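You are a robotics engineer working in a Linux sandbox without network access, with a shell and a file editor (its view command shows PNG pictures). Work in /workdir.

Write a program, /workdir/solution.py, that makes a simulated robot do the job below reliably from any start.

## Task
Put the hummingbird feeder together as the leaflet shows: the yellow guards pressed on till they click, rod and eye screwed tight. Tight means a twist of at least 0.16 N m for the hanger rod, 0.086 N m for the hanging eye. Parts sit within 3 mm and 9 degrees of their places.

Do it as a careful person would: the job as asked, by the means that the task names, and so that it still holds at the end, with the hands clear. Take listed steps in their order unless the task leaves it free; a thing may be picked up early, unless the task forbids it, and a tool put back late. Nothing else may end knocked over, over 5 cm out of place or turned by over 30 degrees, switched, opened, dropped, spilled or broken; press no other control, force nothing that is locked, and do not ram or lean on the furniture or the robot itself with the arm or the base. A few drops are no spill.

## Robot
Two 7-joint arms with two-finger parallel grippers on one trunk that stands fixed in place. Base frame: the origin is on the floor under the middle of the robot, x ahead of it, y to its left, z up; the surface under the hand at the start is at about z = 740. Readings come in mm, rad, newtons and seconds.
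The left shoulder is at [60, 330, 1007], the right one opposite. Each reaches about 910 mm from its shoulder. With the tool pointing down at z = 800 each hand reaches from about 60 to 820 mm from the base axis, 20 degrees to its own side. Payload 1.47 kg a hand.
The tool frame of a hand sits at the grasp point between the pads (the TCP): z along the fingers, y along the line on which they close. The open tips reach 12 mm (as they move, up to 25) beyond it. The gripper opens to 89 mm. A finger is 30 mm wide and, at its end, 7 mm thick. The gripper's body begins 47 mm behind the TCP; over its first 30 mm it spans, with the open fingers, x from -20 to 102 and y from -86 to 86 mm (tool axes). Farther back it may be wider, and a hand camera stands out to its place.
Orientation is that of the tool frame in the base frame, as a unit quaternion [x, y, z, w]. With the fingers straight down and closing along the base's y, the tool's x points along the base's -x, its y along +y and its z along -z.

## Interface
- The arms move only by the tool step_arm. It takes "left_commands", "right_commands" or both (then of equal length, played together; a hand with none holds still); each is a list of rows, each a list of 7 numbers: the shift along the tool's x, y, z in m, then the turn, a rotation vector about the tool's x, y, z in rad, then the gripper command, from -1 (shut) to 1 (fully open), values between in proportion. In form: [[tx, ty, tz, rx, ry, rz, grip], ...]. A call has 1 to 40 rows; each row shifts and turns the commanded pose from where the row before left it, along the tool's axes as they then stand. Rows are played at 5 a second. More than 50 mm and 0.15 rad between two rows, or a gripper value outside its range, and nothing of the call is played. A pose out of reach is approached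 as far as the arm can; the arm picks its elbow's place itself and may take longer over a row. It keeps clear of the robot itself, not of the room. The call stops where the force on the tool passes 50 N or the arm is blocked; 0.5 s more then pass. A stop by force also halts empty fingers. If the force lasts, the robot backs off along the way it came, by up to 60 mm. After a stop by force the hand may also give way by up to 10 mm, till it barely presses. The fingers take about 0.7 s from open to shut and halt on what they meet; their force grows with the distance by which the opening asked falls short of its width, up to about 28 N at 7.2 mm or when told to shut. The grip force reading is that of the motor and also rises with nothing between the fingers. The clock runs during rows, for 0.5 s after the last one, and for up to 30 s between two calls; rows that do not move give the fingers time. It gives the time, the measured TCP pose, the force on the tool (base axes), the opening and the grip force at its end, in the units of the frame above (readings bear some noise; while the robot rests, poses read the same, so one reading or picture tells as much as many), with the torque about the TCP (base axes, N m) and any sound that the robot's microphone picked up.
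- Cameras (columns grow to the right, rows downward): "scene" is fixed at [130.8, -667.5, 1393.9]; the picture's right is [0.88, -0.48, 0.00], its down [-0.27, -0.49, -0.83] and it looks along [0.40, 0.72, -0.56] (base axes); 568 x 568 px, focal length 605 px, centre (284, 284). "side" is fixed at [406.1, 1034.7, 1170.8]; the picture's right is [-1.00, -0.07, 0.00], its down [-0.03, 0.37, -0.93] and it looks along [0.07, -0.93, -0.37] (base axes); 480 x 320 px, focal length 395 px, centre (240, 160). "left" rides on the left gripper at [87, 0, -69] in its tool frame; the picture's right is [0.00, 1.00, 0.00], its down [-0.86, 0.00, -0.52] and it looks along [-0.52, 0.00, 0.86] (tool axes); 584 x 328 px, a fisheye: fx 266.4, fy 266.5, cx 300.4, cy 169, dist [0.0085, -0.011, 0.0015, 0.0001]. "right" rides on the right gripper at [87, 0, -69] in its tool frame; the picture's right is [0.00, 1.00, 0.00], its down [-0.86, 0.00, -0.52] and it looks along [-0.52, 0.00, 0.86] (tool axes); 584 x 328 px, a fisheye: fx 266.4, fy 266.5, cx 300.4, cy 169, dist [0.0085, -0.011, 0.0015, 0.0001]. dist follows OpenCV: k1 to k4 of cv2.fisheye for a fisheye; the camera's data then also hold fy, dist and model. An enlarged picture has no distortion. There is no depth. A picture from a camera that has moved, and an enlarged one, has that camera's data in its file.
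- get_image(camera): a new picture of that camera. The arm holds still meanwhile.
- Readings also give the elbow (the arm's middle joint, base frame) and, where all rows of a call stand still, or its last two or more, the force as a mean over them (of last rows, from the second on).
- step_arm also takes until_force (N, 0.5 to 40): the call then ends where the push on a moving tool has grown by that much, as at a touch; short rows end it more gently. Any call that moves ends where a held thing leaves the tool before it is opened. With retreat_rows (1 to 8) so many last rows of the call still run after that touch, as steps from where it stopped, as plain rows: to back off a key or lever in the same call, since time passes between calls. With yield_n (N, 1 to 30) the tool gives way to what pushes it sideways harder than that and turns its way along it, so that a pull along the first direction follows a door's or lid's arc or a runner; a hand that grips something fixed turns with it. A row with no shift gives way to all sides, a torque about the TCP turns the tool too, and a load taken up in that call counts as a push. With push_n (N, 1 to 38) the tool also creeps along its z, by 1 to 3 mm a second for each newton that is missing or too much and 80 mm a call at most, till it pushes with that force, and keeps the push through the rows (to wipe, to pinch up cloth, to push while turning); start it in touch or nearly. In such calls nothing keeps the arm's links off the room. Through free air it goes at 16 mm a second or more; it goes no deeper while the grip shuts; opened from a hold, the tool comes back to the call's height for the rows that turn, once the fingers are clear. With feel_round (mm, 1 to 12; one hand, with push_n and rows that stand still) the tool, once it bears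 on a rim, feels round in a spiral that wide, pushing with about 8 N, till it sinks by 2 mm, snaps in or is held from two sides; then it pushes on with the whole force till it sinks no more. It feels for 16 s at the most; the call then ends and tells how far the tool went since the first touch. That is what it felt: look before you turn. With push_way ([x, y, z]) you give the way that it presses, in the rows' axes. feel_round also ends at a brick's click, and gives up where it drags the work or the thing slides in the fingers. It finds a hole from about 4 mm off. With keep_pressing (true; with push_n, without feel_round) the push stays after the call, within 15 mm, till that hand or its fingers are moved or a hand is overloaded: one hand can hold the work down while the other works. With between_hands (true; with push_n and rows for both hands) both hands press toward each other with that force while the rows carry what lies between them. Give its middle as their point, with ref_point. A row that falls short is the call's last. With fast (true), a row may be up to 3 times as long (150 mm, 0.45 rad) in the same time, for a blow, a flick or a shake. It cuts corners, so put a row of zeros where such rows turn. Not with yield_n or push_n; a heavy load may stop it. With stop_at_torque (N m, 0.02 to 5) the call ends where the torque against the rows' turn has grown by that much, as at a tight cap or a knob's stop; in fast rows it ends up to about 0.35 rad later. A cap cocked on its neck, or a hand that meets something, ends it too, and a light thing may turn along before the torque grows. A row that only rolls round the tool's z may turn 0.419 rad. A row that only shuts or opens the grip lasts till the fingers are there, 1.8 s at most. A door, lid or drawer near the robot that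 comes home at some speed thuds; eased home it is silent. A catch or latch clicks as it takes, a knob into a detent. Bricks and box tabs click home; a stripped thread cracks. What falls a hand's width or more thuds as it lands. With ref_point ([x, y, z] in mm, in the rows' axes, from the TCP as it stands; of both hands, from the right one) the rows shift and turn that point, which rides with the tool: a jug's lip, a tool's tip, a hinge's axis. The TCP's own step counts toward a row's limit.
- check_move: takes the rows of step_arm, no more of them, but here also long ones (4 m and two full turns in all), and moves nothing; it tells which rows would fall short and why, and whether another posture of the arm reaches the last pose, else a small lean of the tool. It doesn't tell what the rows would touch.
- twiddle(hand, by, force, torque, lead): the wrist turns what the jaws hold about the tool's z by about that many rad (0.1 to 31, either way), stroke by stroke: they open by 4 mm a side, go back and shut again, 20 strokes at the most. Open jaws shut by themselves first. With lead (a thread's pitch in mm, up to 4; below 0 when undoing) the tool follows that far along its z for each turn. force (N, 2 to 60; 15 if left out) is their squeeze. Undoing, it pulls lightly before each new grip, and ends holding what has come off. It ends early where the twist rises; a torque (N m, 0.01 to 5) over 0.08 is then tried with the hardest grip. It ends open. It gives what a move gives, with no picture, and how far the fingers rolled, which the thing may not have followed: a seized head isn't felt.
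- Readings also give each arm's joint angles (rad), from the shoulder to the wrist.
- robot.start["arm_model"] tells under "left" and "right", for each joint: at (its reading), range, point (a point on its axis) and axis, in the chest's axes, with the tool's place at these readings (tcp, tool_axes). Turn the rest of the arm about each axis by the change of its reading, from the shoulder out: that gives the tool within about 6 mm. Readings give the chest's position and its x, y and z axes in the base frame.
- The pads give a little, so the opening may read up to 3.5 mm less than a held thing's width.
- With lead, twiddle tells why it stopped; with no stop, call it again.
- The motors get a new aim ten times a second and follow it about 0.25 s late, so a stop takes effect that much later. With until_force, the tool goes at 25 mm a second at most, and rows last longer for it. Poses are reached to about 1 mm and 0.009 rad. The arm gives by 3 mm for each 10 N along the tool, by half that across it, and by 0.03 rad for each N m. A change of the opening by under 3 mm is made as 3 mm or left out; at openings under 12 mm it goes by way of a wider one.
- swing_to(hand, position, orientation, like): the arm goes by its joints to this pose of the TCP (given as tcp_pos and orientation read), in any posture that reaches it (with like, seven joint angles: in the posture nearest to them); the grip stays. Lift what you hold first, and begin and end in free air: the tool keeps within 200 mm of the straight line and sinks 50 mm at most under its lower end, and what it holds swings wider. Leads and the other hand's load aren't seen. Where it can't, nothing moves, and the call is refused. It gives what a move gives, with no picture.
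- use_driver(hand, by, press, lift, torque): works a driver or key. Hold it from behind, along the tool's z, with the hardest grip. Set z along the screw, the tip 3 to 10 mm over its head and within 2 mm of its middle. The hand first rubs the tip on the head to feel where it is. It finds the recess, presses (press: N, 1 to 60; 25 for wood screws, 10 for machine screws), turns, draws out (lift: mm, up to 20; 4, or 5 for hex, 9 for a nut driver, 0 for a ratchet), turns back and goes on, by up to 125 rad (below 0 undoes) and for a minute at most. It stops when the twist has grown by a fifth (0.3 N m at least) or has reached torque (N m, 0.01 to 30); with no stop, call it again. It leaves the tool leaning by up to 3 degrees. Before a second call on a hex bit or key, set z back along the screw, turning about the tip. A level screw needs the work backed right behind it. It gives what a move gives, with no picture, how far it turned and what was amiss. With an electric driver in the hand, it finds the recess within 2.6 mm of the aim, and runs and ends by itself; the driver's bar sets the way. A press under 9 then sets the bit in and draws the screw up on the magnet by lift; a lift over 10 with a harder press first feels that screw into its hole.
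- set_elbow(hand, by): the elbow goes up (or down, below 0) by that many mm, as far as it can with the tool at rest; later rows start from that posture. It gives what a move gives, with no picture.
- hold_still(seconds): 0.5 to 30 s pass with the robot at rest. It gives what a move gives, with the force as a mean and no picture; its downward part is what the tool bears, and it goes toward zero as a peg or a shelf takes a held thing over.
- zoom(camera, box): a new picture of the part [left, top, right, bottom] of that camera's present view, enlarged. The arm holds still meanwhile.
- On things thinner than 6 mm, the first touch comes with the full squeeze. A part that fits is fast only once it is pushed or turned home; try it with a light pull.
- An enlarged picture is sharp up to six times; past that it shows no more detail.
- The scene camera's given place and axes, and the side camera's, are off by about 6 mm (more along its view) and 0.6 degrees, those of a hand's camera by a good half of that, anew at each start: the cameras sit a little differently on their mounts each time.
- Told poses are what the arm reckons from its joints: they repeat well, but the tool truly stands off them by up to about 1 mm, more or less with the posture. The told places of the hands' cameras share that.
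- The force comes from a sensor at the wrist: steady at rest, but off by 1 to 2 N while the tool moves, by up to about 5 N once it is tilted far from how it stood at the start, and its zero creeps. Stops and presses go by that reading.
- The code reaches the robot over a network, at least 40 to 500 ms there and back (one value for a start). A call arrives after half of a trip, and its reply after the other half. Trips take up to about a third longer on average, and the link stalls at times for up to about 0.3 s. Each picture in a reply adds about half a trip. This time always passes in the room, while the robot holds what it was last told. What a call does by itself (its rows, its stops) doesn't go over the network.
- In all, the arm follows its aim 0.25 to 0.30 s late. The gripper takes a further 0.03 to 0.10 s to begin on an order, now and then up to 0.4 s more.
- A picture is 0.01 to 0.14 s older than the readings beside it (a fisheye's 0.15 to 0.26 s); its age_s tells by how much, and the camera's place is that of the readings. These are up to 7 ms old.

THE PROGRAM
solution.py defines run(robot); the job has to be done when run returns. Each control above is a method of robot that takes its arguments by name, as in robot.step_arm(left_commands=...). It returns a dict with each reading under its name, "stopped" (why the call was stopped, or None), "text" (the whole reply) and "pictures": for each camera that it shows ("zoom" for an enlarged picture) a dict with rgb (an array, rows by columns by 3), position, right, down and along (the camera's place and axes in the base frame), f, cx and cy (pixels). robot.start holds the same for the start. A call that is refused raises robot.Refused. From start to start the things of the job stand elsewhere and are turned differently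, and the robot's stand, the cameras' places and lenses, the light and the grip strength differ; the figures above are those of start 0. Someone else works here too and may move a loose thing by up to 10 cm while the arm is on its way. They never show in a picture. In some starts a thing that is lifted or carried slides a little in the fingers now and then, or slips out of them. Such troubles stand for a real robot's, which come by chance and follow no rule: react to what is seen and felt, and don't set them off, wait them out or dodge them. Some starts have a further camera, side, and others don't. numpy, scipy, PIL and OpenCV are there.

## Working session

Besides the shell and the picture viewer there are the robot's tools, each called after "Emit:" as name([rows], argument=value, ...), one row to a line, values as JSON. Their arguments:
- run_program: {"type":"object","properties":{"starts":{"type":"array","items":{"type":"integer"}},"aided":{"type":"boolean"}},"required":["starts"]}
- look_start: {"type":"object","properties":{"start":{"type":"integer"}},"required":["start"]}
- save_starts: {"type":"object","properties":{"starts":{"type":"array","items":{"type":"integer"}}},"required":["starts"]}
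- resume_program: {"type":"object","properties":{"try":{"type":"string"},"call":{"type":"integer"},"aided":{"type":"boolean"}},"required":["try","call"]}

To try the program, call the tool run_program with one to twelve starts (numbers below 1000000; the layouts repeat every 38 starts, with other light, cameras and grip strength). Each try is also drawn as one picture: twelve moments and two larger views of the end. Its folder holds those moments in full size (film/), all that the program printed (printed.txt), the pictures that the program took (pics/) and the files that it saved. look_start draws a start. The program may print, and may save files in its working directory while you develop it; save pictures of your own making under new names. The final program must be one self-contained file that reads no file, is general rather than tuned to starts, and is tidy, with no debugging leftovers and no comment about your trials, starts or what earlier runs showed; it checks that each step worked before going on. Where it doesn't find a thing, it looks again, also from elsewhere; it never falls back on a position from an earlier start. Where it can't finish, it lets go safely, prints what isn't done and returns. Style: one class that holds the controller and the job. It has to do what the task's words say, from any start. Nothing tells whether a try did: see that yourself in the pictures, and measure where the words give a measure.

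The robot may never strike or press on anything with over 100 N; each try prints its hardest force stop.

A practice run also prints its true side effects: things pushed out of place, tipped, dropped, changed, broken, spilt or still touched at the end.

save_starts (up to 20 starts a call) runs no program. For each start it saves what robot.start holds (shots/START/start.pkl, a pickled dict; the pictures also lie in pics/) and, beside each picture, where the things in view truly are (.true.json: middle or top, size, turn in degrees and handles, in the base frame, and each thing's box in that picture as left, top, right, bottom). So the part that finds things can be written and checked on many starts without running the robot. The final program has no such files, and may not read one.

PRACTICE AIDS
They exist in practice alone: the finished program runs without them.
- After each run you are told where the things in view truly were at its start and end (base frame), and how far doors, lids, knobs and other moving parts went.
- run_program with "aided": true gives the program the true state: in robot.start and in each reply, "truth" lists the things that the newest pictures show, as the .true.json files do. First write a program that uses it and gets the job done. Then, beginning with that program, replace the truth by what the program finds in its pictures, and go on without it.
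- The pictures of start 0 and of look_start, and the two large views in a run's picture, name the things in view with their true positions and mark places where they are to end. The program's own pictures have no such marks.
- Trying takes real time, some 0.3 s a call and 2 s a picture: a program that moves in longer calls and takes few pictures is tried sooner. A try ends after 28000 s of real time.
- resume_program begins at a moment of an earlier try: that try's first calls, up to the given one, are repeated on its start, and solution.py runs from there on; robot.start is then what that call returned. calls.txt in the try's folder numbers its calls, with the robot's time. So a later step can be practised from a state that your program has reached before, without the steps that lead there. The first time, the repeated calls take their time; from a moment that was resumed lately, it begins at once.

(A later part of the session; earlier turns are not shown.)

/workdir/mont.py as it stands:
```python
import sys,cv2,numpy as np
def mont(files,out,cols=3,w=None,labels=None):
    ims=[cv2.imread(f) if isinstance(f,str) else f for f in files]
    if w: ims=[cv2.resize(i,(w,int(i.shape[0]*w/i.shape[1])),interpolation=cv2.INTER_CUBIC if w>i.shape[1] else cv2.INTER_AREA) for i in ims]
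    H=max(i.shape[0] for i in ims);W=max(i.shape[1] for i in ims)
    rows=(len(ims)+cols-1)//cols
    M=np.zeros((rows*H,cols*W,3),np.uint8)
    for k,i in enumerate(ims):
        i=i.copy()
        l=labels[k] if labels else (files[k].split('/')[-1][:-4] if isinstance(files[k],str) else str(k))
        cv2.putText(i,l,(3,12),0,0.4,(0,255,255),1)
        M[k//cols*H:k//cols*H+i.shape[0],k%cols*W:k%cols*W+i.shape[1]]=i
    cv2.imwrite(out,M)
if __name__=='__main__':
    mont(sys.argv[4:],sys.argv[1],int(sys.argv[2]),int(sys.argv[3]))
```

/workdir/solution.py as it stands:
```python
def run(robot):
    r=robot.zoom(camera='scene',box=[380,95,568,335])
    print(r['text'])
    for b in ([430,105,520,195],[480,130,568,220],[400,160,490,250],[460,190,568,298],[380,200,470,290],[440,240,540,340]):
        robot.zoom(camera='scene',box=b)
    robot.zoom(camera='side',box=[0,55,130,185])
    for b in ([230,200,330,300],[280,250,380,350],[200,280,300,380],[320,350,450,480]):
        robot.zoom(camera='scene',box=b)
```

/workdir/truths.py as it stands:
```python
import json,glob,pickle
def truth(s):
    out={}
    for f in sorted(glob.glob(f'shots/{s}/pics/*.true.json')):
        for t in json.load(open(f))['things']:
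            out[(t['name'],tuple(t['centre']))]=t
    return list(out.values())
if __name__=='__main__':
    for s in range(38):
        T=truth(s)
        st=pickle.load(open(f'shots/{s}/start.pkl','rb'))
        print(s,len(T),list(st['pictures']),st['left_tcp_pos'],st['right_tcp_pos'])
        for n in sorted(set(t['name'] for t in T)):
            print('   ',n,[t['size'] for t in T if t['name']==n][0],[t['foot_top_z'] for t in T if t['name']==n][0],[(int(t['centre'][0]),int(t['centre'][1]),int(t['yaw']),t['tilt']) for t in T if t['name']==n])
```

View /workdir/v/a.png

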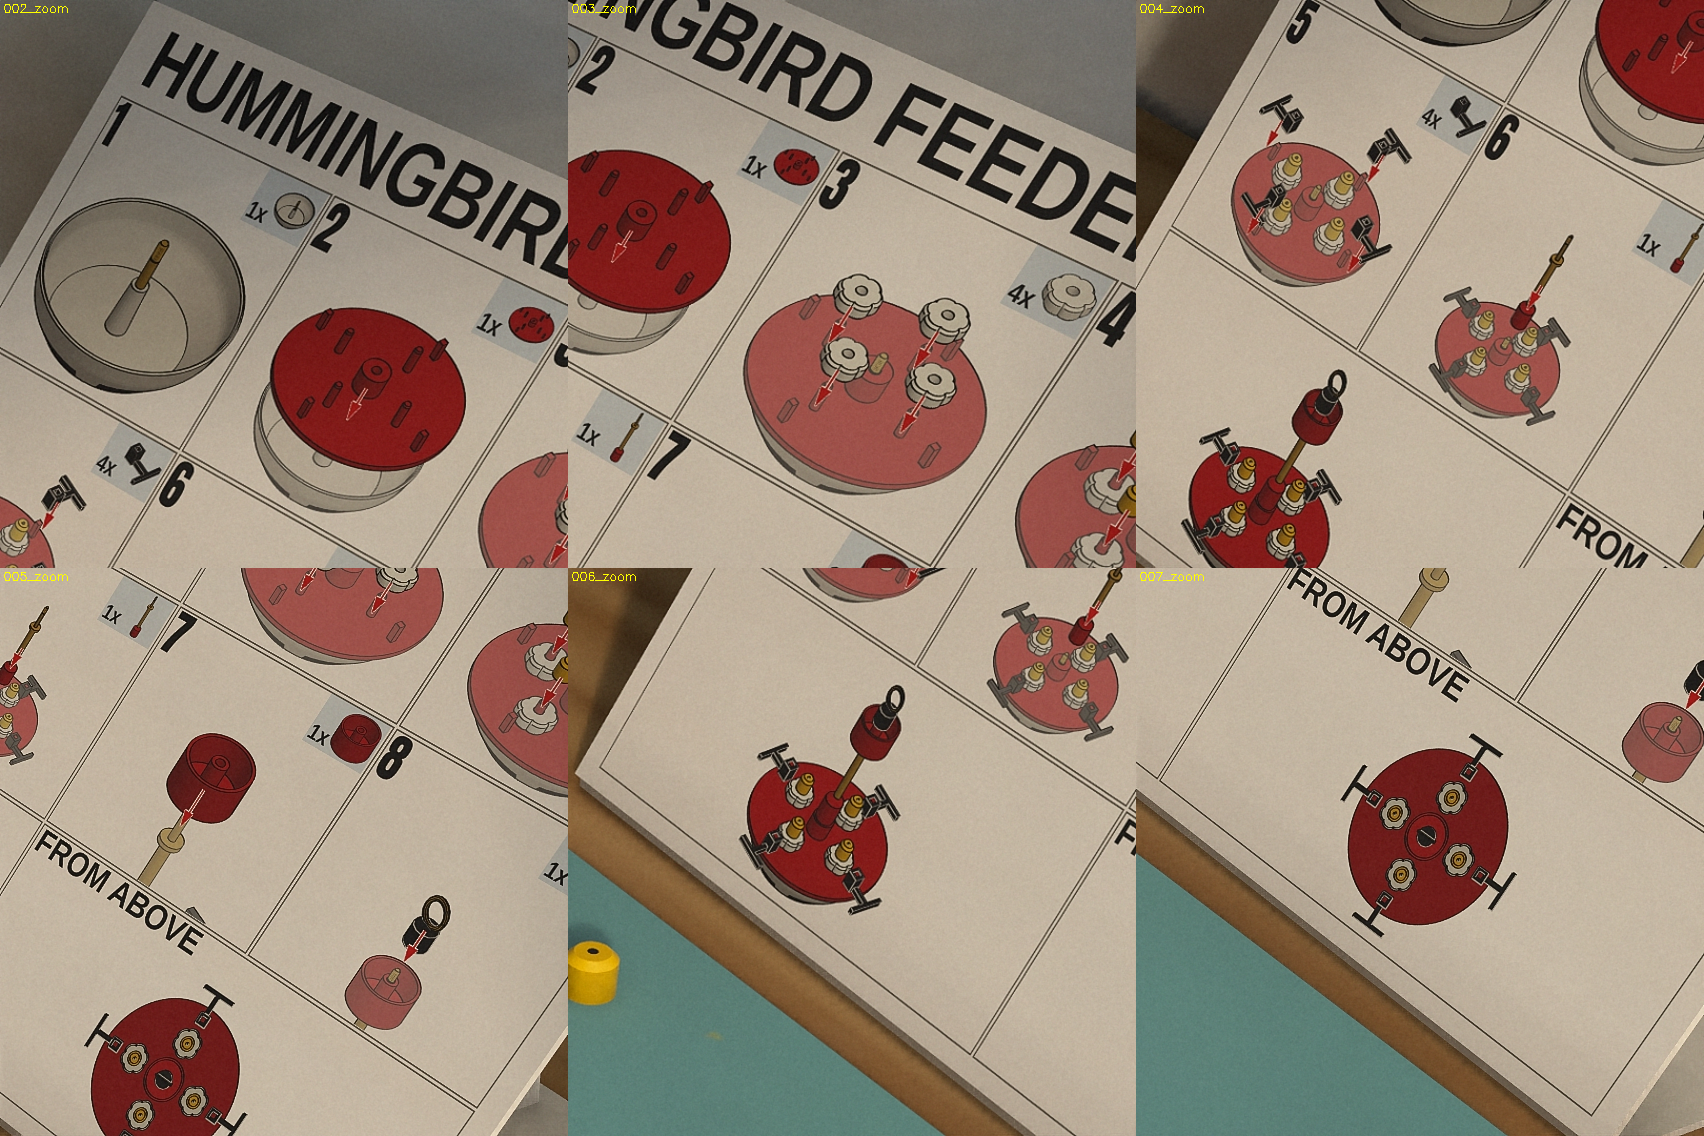

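View /workdir/v/b.png

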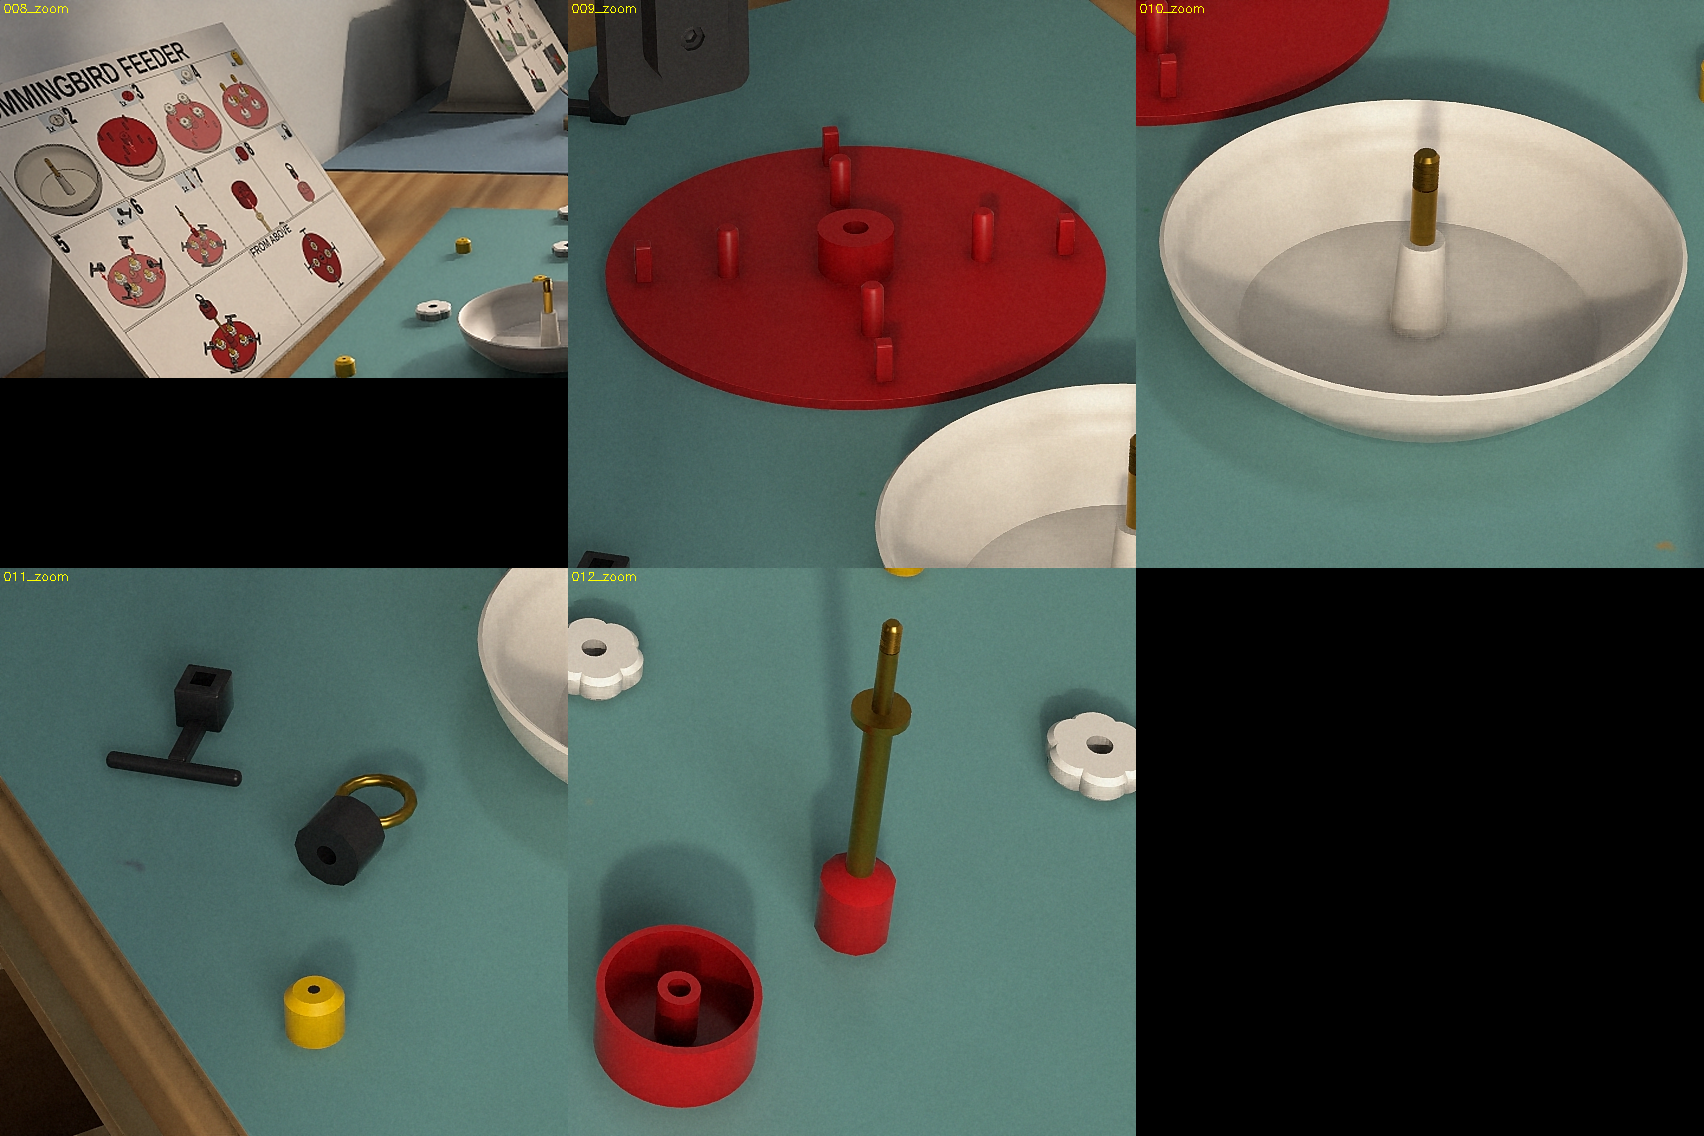

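```bash
cd /workdir; python3 - <<'E'
from truths import *
import numpy as np
for s in range(38):
    T=truth(s)
    st=pickle.load(open(f'shots/{s}/start.pkl','rb'))
    names=set(t['name'] for t in T)
    b=[t for t in T if t['name']=='feeder basin'][0];c=[t for t in T if t['name']=='feeder cover'][0];r=[t for t in T if t['name']=='hanger rod'][0]
    print(s,len(T),'side' in st['pictures'],b['centre'],c['centre'][:2],r['centre'][:2],[(t['name'],t['centre'],t['tilt'],t['foot_top_z']) for t in T if t['tilt']>2 or t['foot_top_z'][0]!=746], names-{'ant moat','bee guard','feeder basin','feeder cover','feeder perch','hanger rod','port flower'})
import collections
R=collections.defaultdict(list)
for s in range(38):
    for t in truth(s): R[t['name']].append(t['centre'])
for n,v in R.items():
    v=np.array(v);print(n,v.min(0),v.max(0))
for s in range(0,38,3):
    st=pickle.load(open(f'shots/{s}/start.pkl','rb'))
    print(s,st['chest position'],[(c,p['rgb'].shape,p['f'],np.round(p['position'])) for c,p in st['pictures'].items()])
E
python3 mont.py v/a.png 4 480 $(for i in $(seq 1 12); do echo shots/$i/pics/000_scene.png; done)
```

```text
0 16 True [615.0, 76.0, 780.0] [636.0, 305.0] [530.0, -210.0] [] set()
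1 16 True [652.0, 23.0, 780.0] [668.0, 253.0] [524.0, -266.0] [('bee guard', [682.0, -431.0, 748.0], 86, [737.0, 760.0])] set()
2 16 True [720.0, -62.0, 780.0] [734.0, 211.0] [570.0, -334.0] [] set()
3 16 True [598.0, -168.0, 780.0] [713.0, 113.0] [523.0, -378.0] [] set()
4 16 True [604.0, -60.0, 780.0] [609.0, 165.0] [480.0, -350.0] [] set()
5 16 True [737.0, -135.0, 780.0] [691.0, 115.0] [530.0, -410.0] [('bee guard', [705.0, -569.0, 748.0], 88, [737.0, 760.0])] set()
6 16 True [605.0, 80.0, 780.0] [628.0, 382.0] [480.0, -210.0] [('feeder perch', [443.0, 524.0, 753.0], 11, [740.0, 766.0])] set()
7 16 True [401.0, -89.0, 780.0] [631.0, 121.0] [426.0, -273.0] [] set()
8 16 True [605.0, 30.0, 780.0] [595.0, 251.0] [480.0, -260.0] [] set()
9 16 True [568.0, -110.0, 780.0] [597.0, 175.0] [430.0, -360.0] [('feeder perch', [361.0, 382.0, 750.0], 10, [738.0, 763.0])] set()
10 16 True [605.0, -20.0, 780.0] [674.0, 214.0] [480.0, -310.0] [] set()
11 16 True [760.0, -75.0, 780.0] [676.0, 298.0] [580.0, -360.0] [] set()
12 16 True [597.0, -32.0, 780.0] [540.0, 228.0] [472.0, -322.0] [] set()
13 16 True [705.0, -70.0, 780.0] [738.0, 254.0] [580.0, -360.0] [] set()
14 16 True [660.0, -53.0, 780.0] [639.0, 220.0] [480.0, -360.0] [] set()
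15 16 True [570.0, 3.0, 780.0] [652.0, 248.0] [480.0, -260.0] [] set()
16 16 True [598.0, -38.0, 780.0] [703.0, 189.0] [525.0, -286.0] [] set()
17 16 True [606.0, -79.0, 780.0] [620.0, 181.0] [482.0, -369.0] [] set()
18 16 True [555.0, -20.0, 780.0] [575.0, 221.0] [430.0, -310.0] [] set()
19 16 True [650.0, -85.0, 780.0] [699.0, 220.0] [522.0, -374.0] [] set()
20 16 True [550.0, -11.0, 780.0] [660.0, 222.0] [480.0, -360.0] [('port flower', [641.0, -513.0, 750.0], 19, [738.0, 762.0])] set()
21 16 True [605.0, -20.0, 780.0] [659.0, 256.0] [480.0, -310.0] [] set()
22 16 True [616.0, 123.0, 780.0] [611.0, 369.0] [475.0, -205.0] [] set()
23 16 True [705.0, 30.0, 780.0] [735.0, 342.0] [580.0, -260.0] [('feeder perch', [547.0, 479.0, 752.0], 10, [740.0, 764.0]), ('port flower', [760.0, -419.0, 749.0], 14, [740.0, 758.0])] set()
24 16 True [601.0, -112.0, 780.0] [640.0, 143.0] [475.0, -402.0] [] set()
25 16 True [547.0, -63.0, 780.0] [567.0, 199.0] [423.0, -353.0] [('feeder perch', [417.0, 385.0, 751.0], 9, [740.0, 762.0])] set()
26 16 True [652.0, -61.0, 780.0] [689.0, 271.0] [524.0, -349.0] [('feeder perch', [467.0, 384.0, 753.0], 16, [740.0, 766.0])] set()
27 16 True [629.0, 44.0, 780.0] [658.0, 266.0] [522.0, -213.0] [] set()
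28 16 True [682.0, -110.0, 780.0] [714.0, 234.0] [531.0, -361.0] [('ant moat', [701.0, -517.0, 757.0], 12, [738.0, 776.0])] set()
29 16 True [537.0, 16.0, 780.0] [597.0, 230.0] [430.0, -310.0] [('port flower', [649.0, -462.0, 751.0], 20, [738.0, 764.0])] set()
30 16 True [655.0, -70.0, 780.0] [596.0, 184.0] [530.0, -360.0] [] set()
31 16 True [554.0, -92.0, 780.0] [576.0, 255.0] [428.0, -382.0] [] set()
32 16 True [735.0, 47.0, 780.0] [709.0, 308.0] [572.0, -251.0] [] set()
33 16 True [688.0, -28.0, 780.0] [676.0, 229.0] [533.0, -402.0] [] set()
34 16 True [648.0, -98.0, 780.0] [673.0, 216.0] [522.0, -388.0] [('feeder perch', [467.0, 357.0, 752.0], 8, [740.0, 763.0])] set()
35 16 True [533.0, -10.0, 780.0] [618.0, 234.0] [480.0, -310.0] [('feeder perch', [472.0, 430.0, 752.0], 9, [740.0, 764.0])] set()
36 16 True [645.0, 27.0, 780.0] [682.0, 322.0] [519.0, -262.0] [('feeder perch', [488.0, 476.0, 752.0], 9, [740.0, 765.0])] set()
37 16 True [655.0, 80.0, 780.0] [614.0, 414.0] [530.0, -210.0] [('feeder perch', [454.0, 529.0, 752.0], 10, [740.0, 764.0])] set()
feeder basin [ 401. -168.  780.] [760. 123. 780.]
feeder cover [540. 113. 758.] [738. 414. 758.]
port flower [ 341. -530.  749.] [853.  81. 751.]
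feeder perch [ 306. -281.  750.] [784. 529. 753.]
ant moat [ 342. -517.  757.] [795.  80. 758.]
bee guard [ 317. -569.  748.] [844. 169. 753.]
hanger rod [ 423. -410.  810.] [ 580. -205.  810.]
0 [-0.1, 0.2, 1007.1] [('scene', (568, 568, 3), 605.0, array([ 131., -668., 1394.])), ('right', (328, 584, 3), 266.4, array([ 304.,  -36., 1140.])), ('left', (328, 584, 3), 266.4, array([ 298.,  258., 1124.])), ('side', (320, 480, 3), 394.7, array([ 406., 1035., 1171.]))]
3 [-0.1, -0.0, 1006.8] [('scene', (568, 568, 3), 551.8, array([ 195., -912., 1410.])), ('right', (328, 584, 3), 266.4, array([ 260., -306., 1169.])), ('left', (328, 584, 3), 266.4, array([ 374.,   45., 1078.])), ('side', (320, 480, 3), 430.7, array([ 141.,  618., 1298.]))]
6 [-0.1, -0.0, 1007.0] [('scene', (568, 568, 3), 597.6, array([ 830., -558., 1491.])), ('right', (328, 584, 3), 266.4, array([ 349., -159., 1122.])), ('left', (328, 584, 3), 266.4, array([ 340.,  180., 1097.])), ('side', (320, 480, 3), 421.3, array([ 216., -751., 1118.]))]
9 [0.2, -0.1, 1007.1] [('scene', (568, 568, 3), 764.0, array([  91., -885., 1871.])), ('right', (328, 584, 3), 266.4, array([ 281., -280., 1152.])), ('left', (328, 584, 3), 266.4, array([ 359.,  121., 1062.])), ('side', (320, 480, 3), 380.4, array([ 218., -908., 1269.]))]
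12 [0.1, 0.1, 1007.0] [('scene', (568, 568, 3), 544.0, array([ 236., -752., 1482.])), ('right', (328, 584, 3), 266.4, array([ 294., -259., 1168.])), ('left', (328, 584, 3), 266.4, array([ 365.,   99., 1105.])), ('side', (320, 480, 3), 418.8, array([ 237.,  851., 1159.]))]
15 [-0.2, -0.0, 1007.0] [('scene', (568, 568, 3), 627.9, array([ 309.,  716., 1574.])), ('right', (328, 584, 3), 266.4, array([ 318., -227., 1102.])), ('left', (328, 584, 3), 266.4, array([ 295.,   92., 1153.])), ('side', (320, 480, 3), 408.4, array([ 247., -796., 1238.]))]
18 [0.0, 0.1, 1007.0] [('scene', (568, 568, 3), 513.5, array([ 706., -563., 1629.])), ('right', (328, 584, 3), 266.4, array([ 312., -233., 1143.])), ('left', (328, 584, 3), 266.4, array([ 347.,  157., 1065.])), ('side', (320, 480, 3), 439.6, array([  55., -781., 1154.]))]
21 [0.1, 0.0, 1007.1] [('scene', (568, 568, 3), 730.0, array([ 147., -758., 1430.])), ('right', (328, 584, 3), 266.4, array([ 280., -282., 1156.])), ('left', (328, 584, 3), 266.4, array([ 370.,   75., 1066.])), ('side', (320, 480, 3), 389.1, array([ 218.,  832., 1301.]))]
24 [-0.1, -0.2, 1006.9] [('scene', (568, 568, 3), 603.8, array([ 190., -824., 1490.])), ('right', (328, 584, 3), 266.4, array([ 319., -348., 1114.])), ('left', (328, 584, 3), 266.4, array([ 302.,   44., 1157.])), ('side', (320, 480, 3), 397.4, array([ 211.,  756., 1170.]))]
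27 [0.0, -0.0, 1006.9] [('scene', (568, 568, 3), 564.6, array([ 423., -546., 1617.])), ('right', (328, 584, 3), 266.4, array([ 286., -122., 1150.])), ('left', (328, 584, 3), 266.4, array([ 282.,  280., 1170.])), ('side', (320, 480, 3), 439.6, array([  19.,  860., 1127.]))]
30 [-0.1, -0.0, 1006.9] [('scene', (568, 568, 3), 526.8, array([ 385.,  553., 1636.])), ('right', (328, 584, 3), 266.4, array([ 300., -253., 1145.])), ('left', (328, 584, 3), 266.4, array([ 302.,   48., 1162.])), ('side', (320, 480, 3), 381.9, array([ 415., -957., 1234.]))]
33 [-0.1, -0.2, 1007.0] [('scene', (568, 568, 3), 780.3, array([ 540.,  784., 1940.])), ('right', (328, 584, 3), 266.4, array([ 302., -249., 1150.])), ('left', (328, 584, 3), 266.4, array([ 290.,  106., 1160.])), ('side', (320, 480, 3), 422.2, array([ 224., -992., 1247.]))]
36 [0.0, 0.1, 1006.9] [('scene', (568, 568, 3), 780.3, array([ 141., 1048., 1724.])), ('right', (328, 584, 3), 266.4, array([ 325., -211., 1119.])), ('left', (328, 584, 3), 266.4, array([ 347.,  161., 1128.])), ('side', (320, 480, 3), 439.6, array([ 121., -724., 1293.]))]
```

View /workdir/v/a.png

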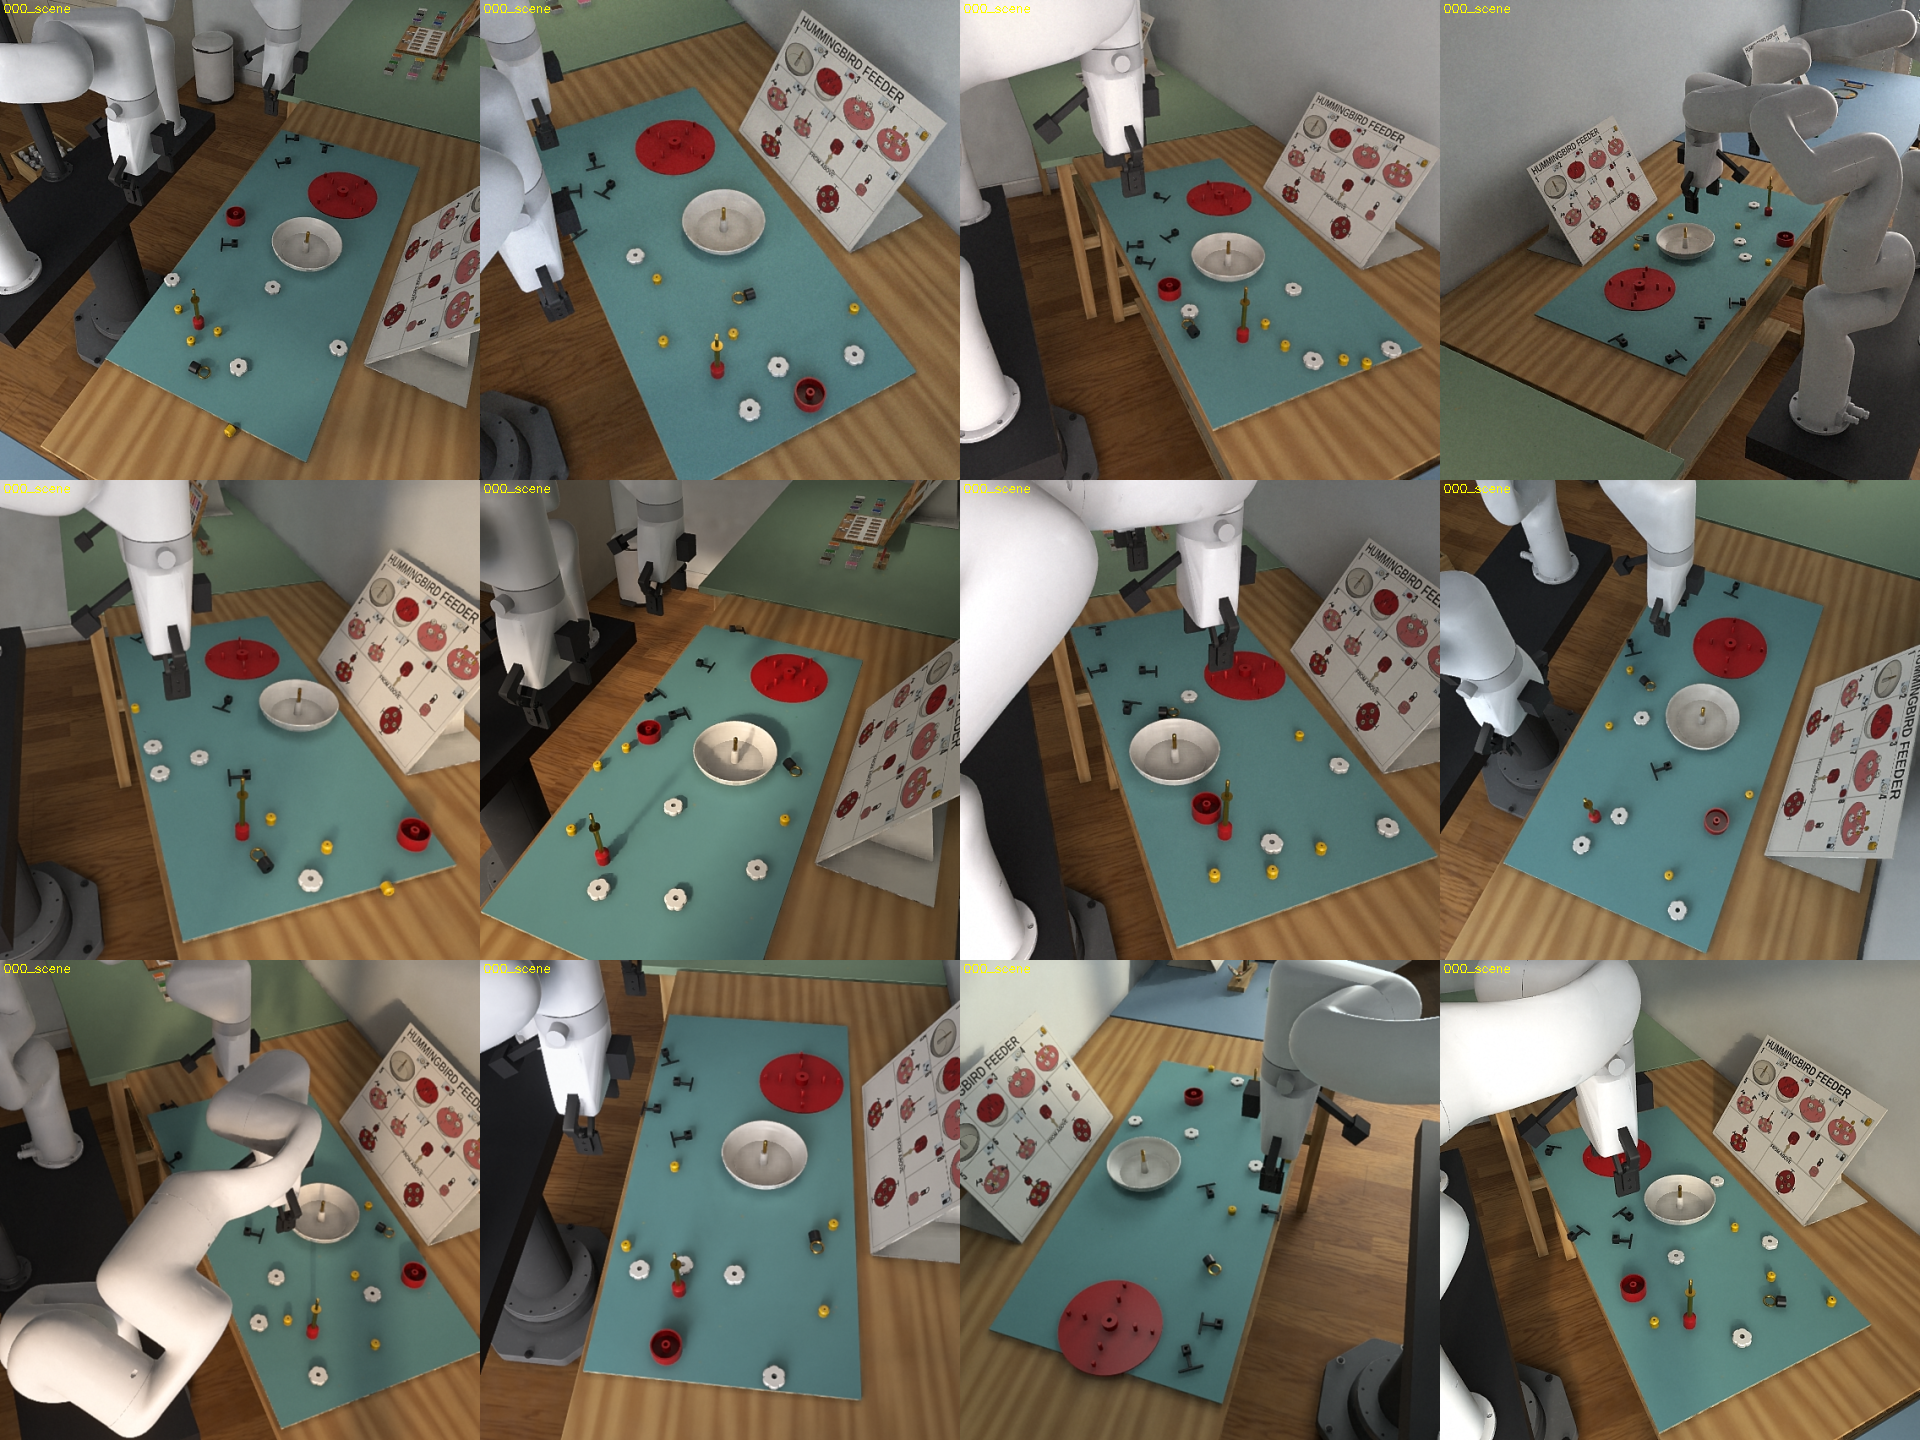

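```bash
cd /workdir; python3 mont.py v/a.png 5 400 $(for i in $(seq 13 37); do echo shots/$i/pics/000_scene.png; done); python3 mont.py v/b.png 3 584 $(for i in 1 5 9 20 23 28 ; do echo shots/$i/pics/000_right.png shots/$i/pics/000_left.png; done)
```

```text
(no output)
```

View /workdir/v/a.png

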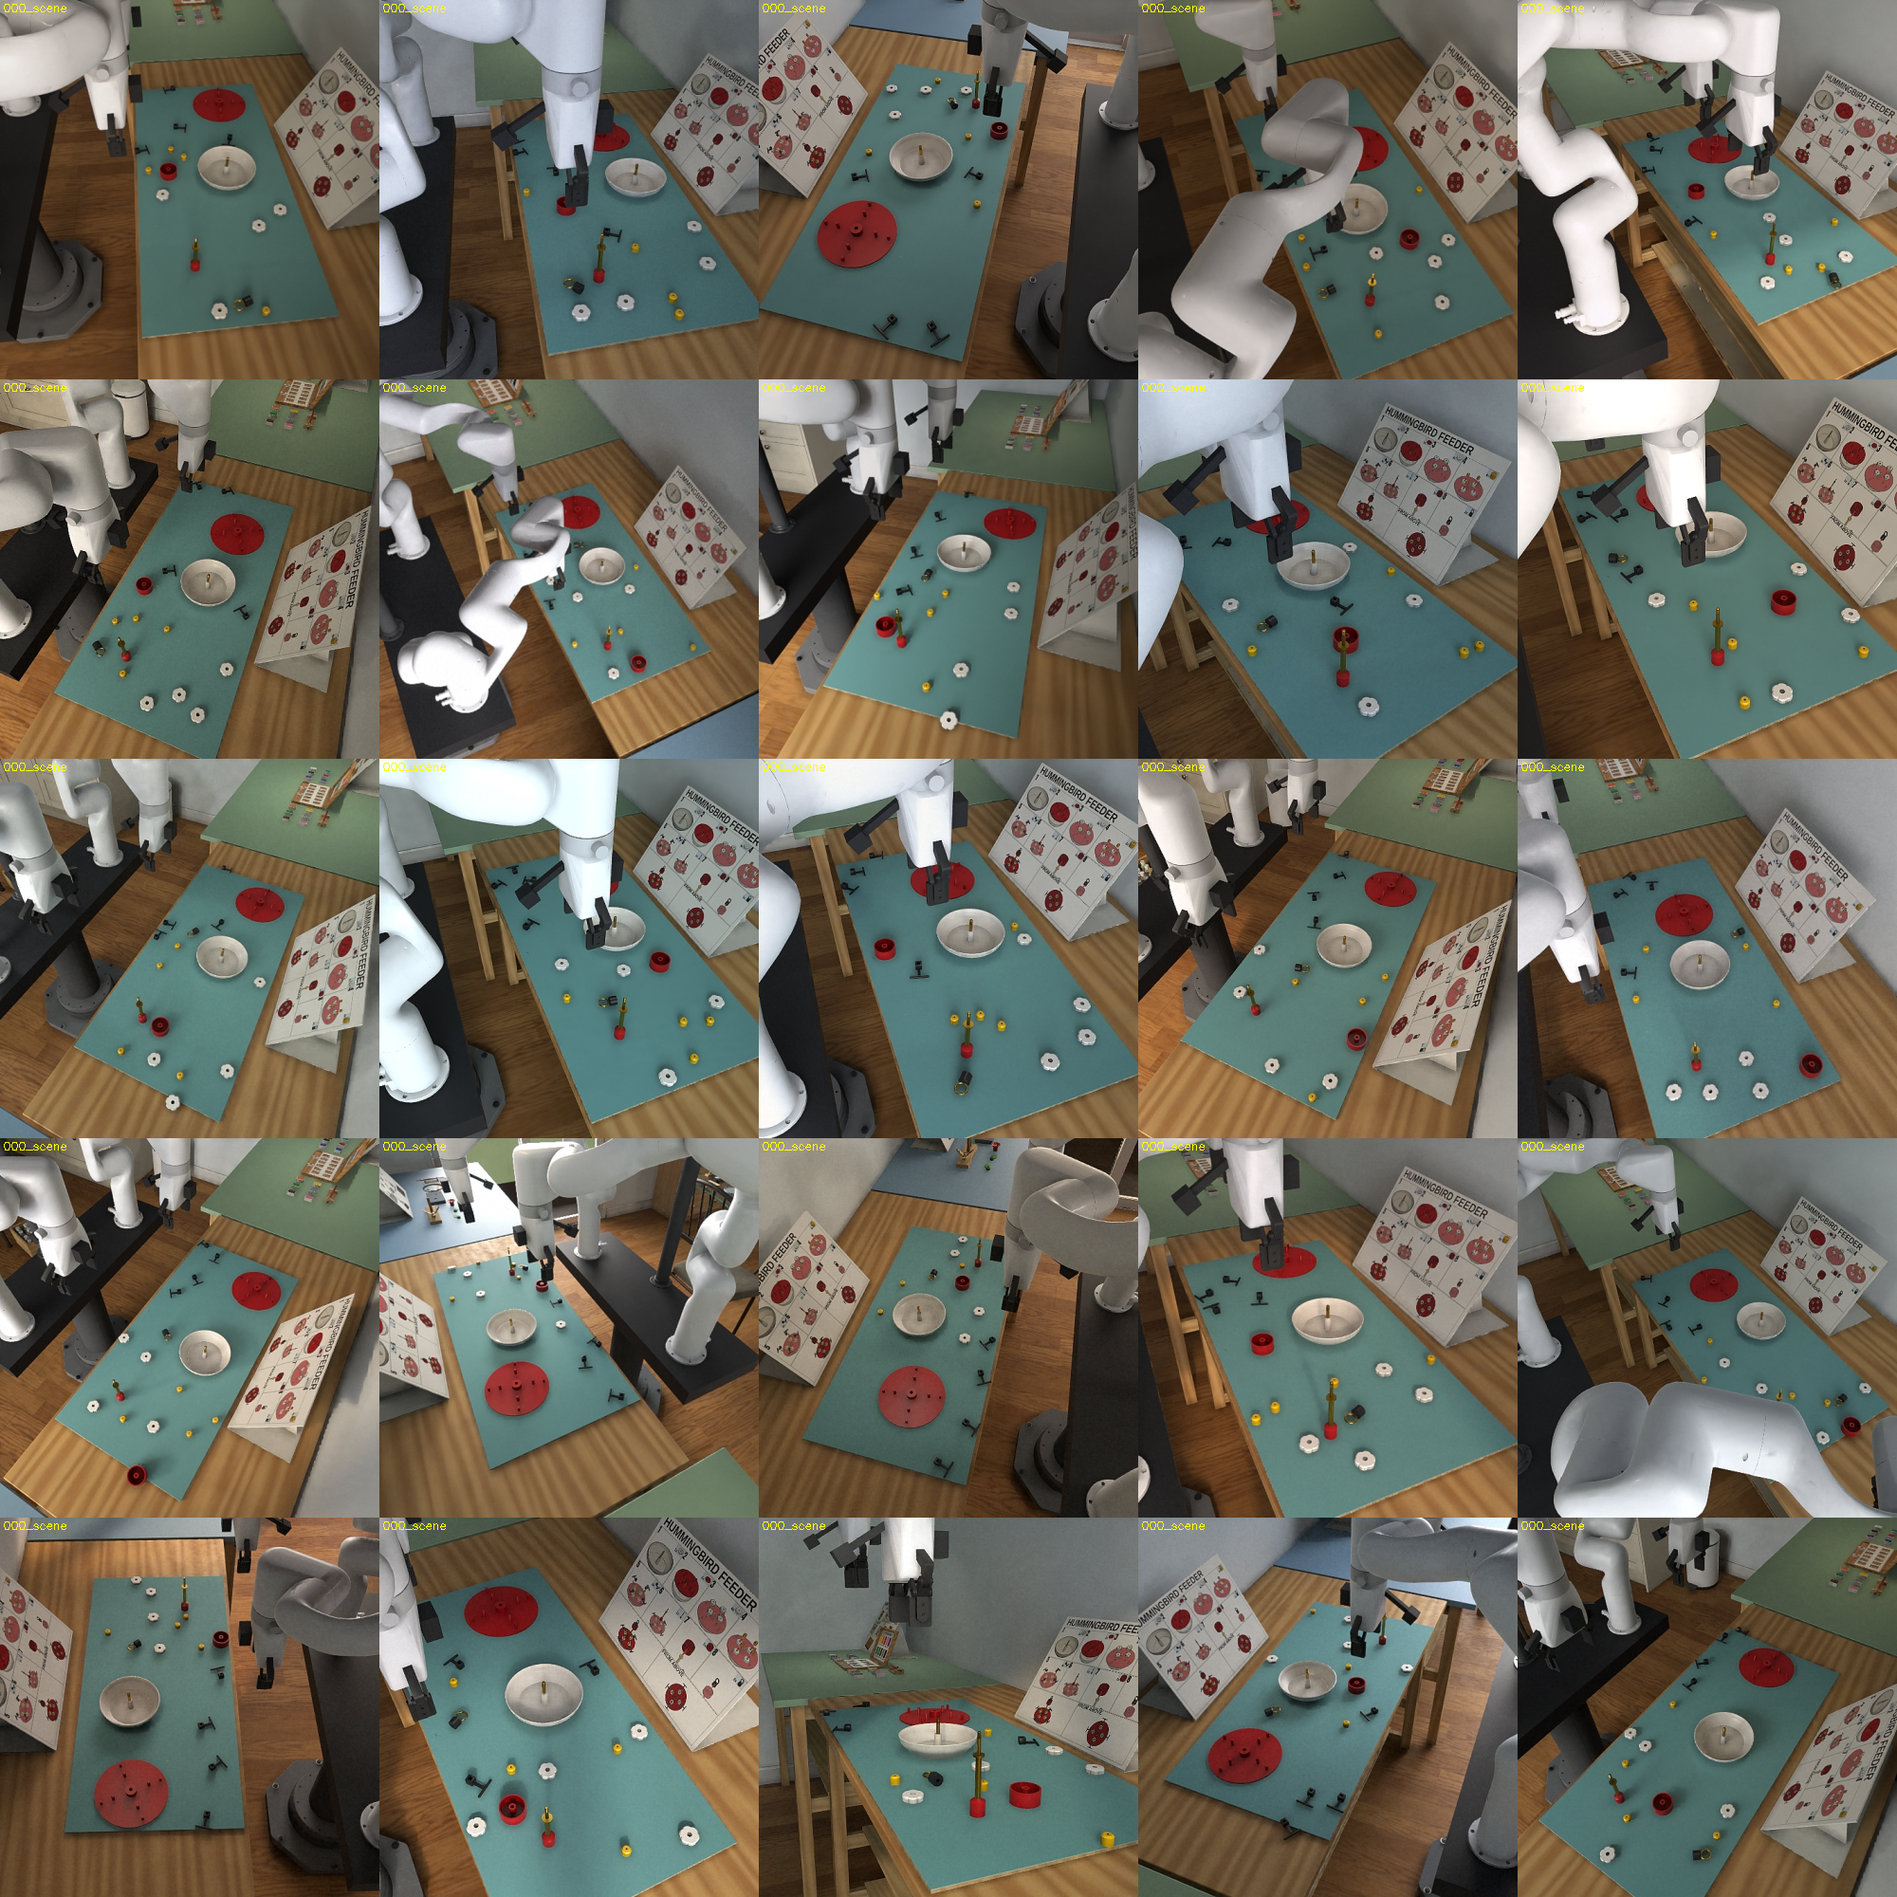

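View /workdir/v/b.png

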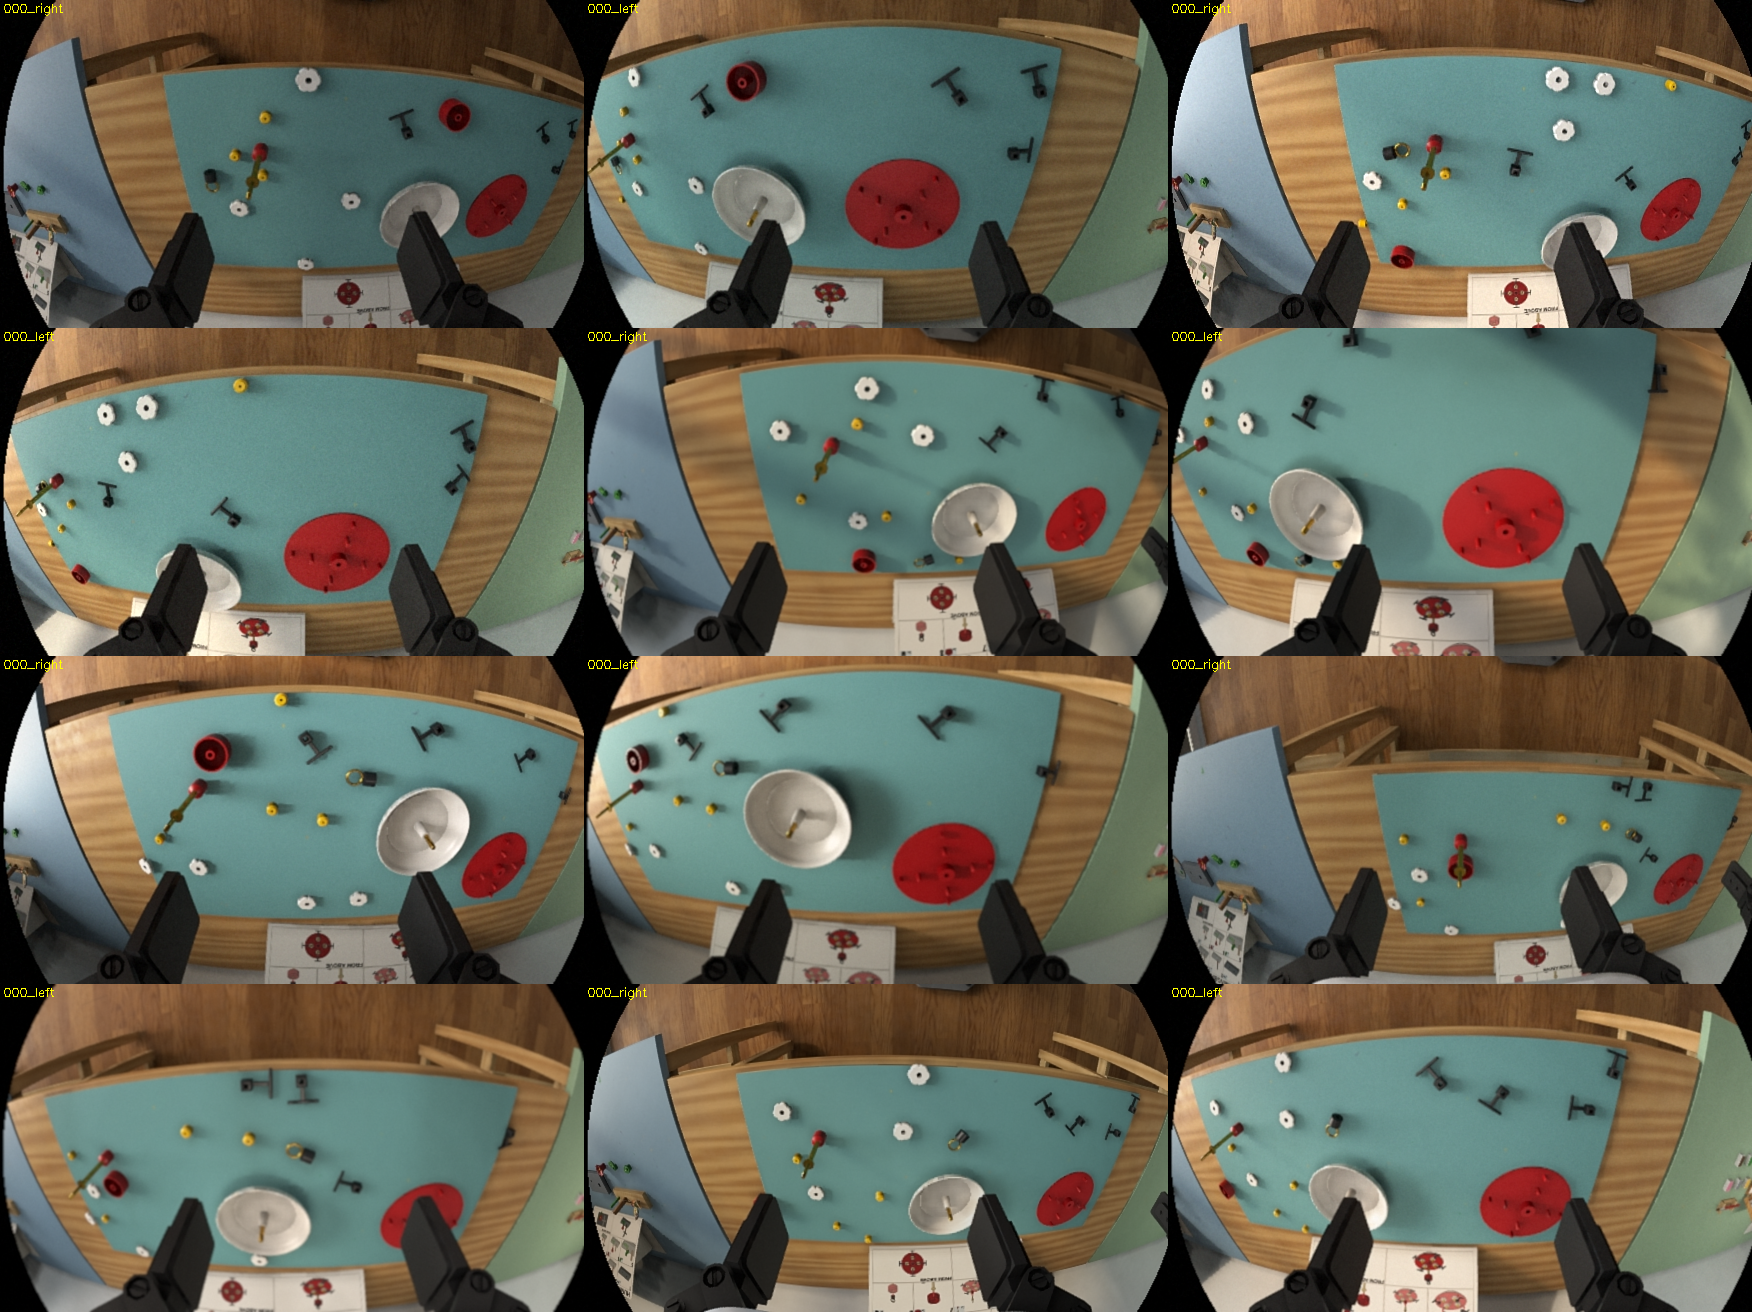

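```bash
cd /workdir; cat > base.py <<'E'
import time, pickle, os
import numpy as np
from scipy.spatial.transform import Rotation as Rot
DOWN=np.diag([-1.,1.,-1.])
def rz(a): return Rot.from_euler('z',a).as_matrix()
def tool(yaw,pitch=0.): return rz(np.radians(yaw))@DOWN@Rot.from_euler('y',np.radians(pitch)).as_matrix()
class B:
    def __init__(s,robot):
        s.r=robot; s.last=robot.start; s.grip={'left':1.,'right':1.}; s.log=[]
    def pose(s,h): return np.array(s.last[h+'_tcp_pos']),Rot.from_quat(s.last[h+'_orientation']).as_matrix()
    def rows(s,h,p,R,step=45.,turn=.14):
        p0,R0=s.pose(h); rv=Rot.from_matrix(R0.T@R).as_rotvec(); d=np.array(p,float)-p0
        n=max(1,int(np.ceil(max(np.linalg.norm(d)/step,np.linalg.norm(rv)/turn))))
        out=[]
        for i in range(n):
            Ri=R0@Rot.from_rotvec(rv*i/n).as_matrix()
            out.append([*(Ri.T@d/n/1000),*(rv/n),s.grip[h]])
        return [[float(x) for x in r] for r in out]
    def step(s,h,rows,**k):
        t=time.time()
        s.last=s.r.step_arm(**{h+'_commands':rows},**k)
        L=s.last
        print(h,'t',L['time_s'],'real %.1f'%(time.time()-t),L[h+'_tcp_pos'],L[h+'_orientation'],'F',L[h+'_contact_force'],'M',L[h+'_moment'],'w',L[h+'_gripper_width'],L[h+'_gripper_force'],L['stopped'],list(L['pictures']))
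        return L
    def move(s,h,p,R,step=45.,**k):
        rows=s.rows(h,p,R,step)
        while len(rows)>40:
            s.step(h,rows[:40]); rows=s.rows(h,p,R,step)
        L=s.step(h,rows,**k)
        p1,R1=s.pose(h); print('   err',np.round(p1-p,2),np.round(Rot.from_matrix(R1@R.T).as_rotvec(),4))
        return L
    def zoom(s,h,box,tag=''):
        t=time.time()
        L=s.r.zoom(camera=h,box=box); z=L['pictures']['zoom']
        s.log.append(dict(tag=tag,hand=h,box=box,pic=z,pose=s.pose(h) if h in('left','right') else None))
        print('zoom',tag,'real %.1f'%(time.time()-t),z['rgb'].shape,z['f'],z['cx'],z['cy'],z['along'])
        return L
    def save(s,n='log.pkl'): pickle.dump(s.log,open(n,'wb'))
E
cat base.py > solution.py; cat >> solution.py <<'E'
def run(robot):
    b=B(robot); print(os.getcwd(), os.listdir('.'), dir(robot))
    L=b.move('right',[520,-67,900],tool(0)); print(L['text']); print(L.keys())
    b.move('right',[520,-67,900],tool(0))
    b.move('right',[520,-67,820],tool(0))
    L=b.zoom('right',[200,110,400,222]); print(L['text']); print(L.keys(), {k:v for k,v in L['pictures']['zoom'].items() if k!='rgb'})
    L=b.zoom('right',[0,0,200,112]); print({k:v for k,v in L['pictures']['zoom'].items() if k!='rgb'})
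    L=robot.get_image(camera='right'); print(L['text']); print(L.keys())
    for g in (.5,0,-.5,-.8,-1):
        b.grip['right']=g; b.step('right',[[0,0,0,0,0,0,g]])
    b.zoom('right',[200,150,400,262])
    L=robot.check_move(right_commands=[[-.4,0,0,0,0,0,1],[0,0,0,0,0,3.,1]]); print(L['text'],L.keys())
    L=robot.hold_still(seconds=.5); print(L['text'])
    b.save()
E
```

```text
(no output)
```

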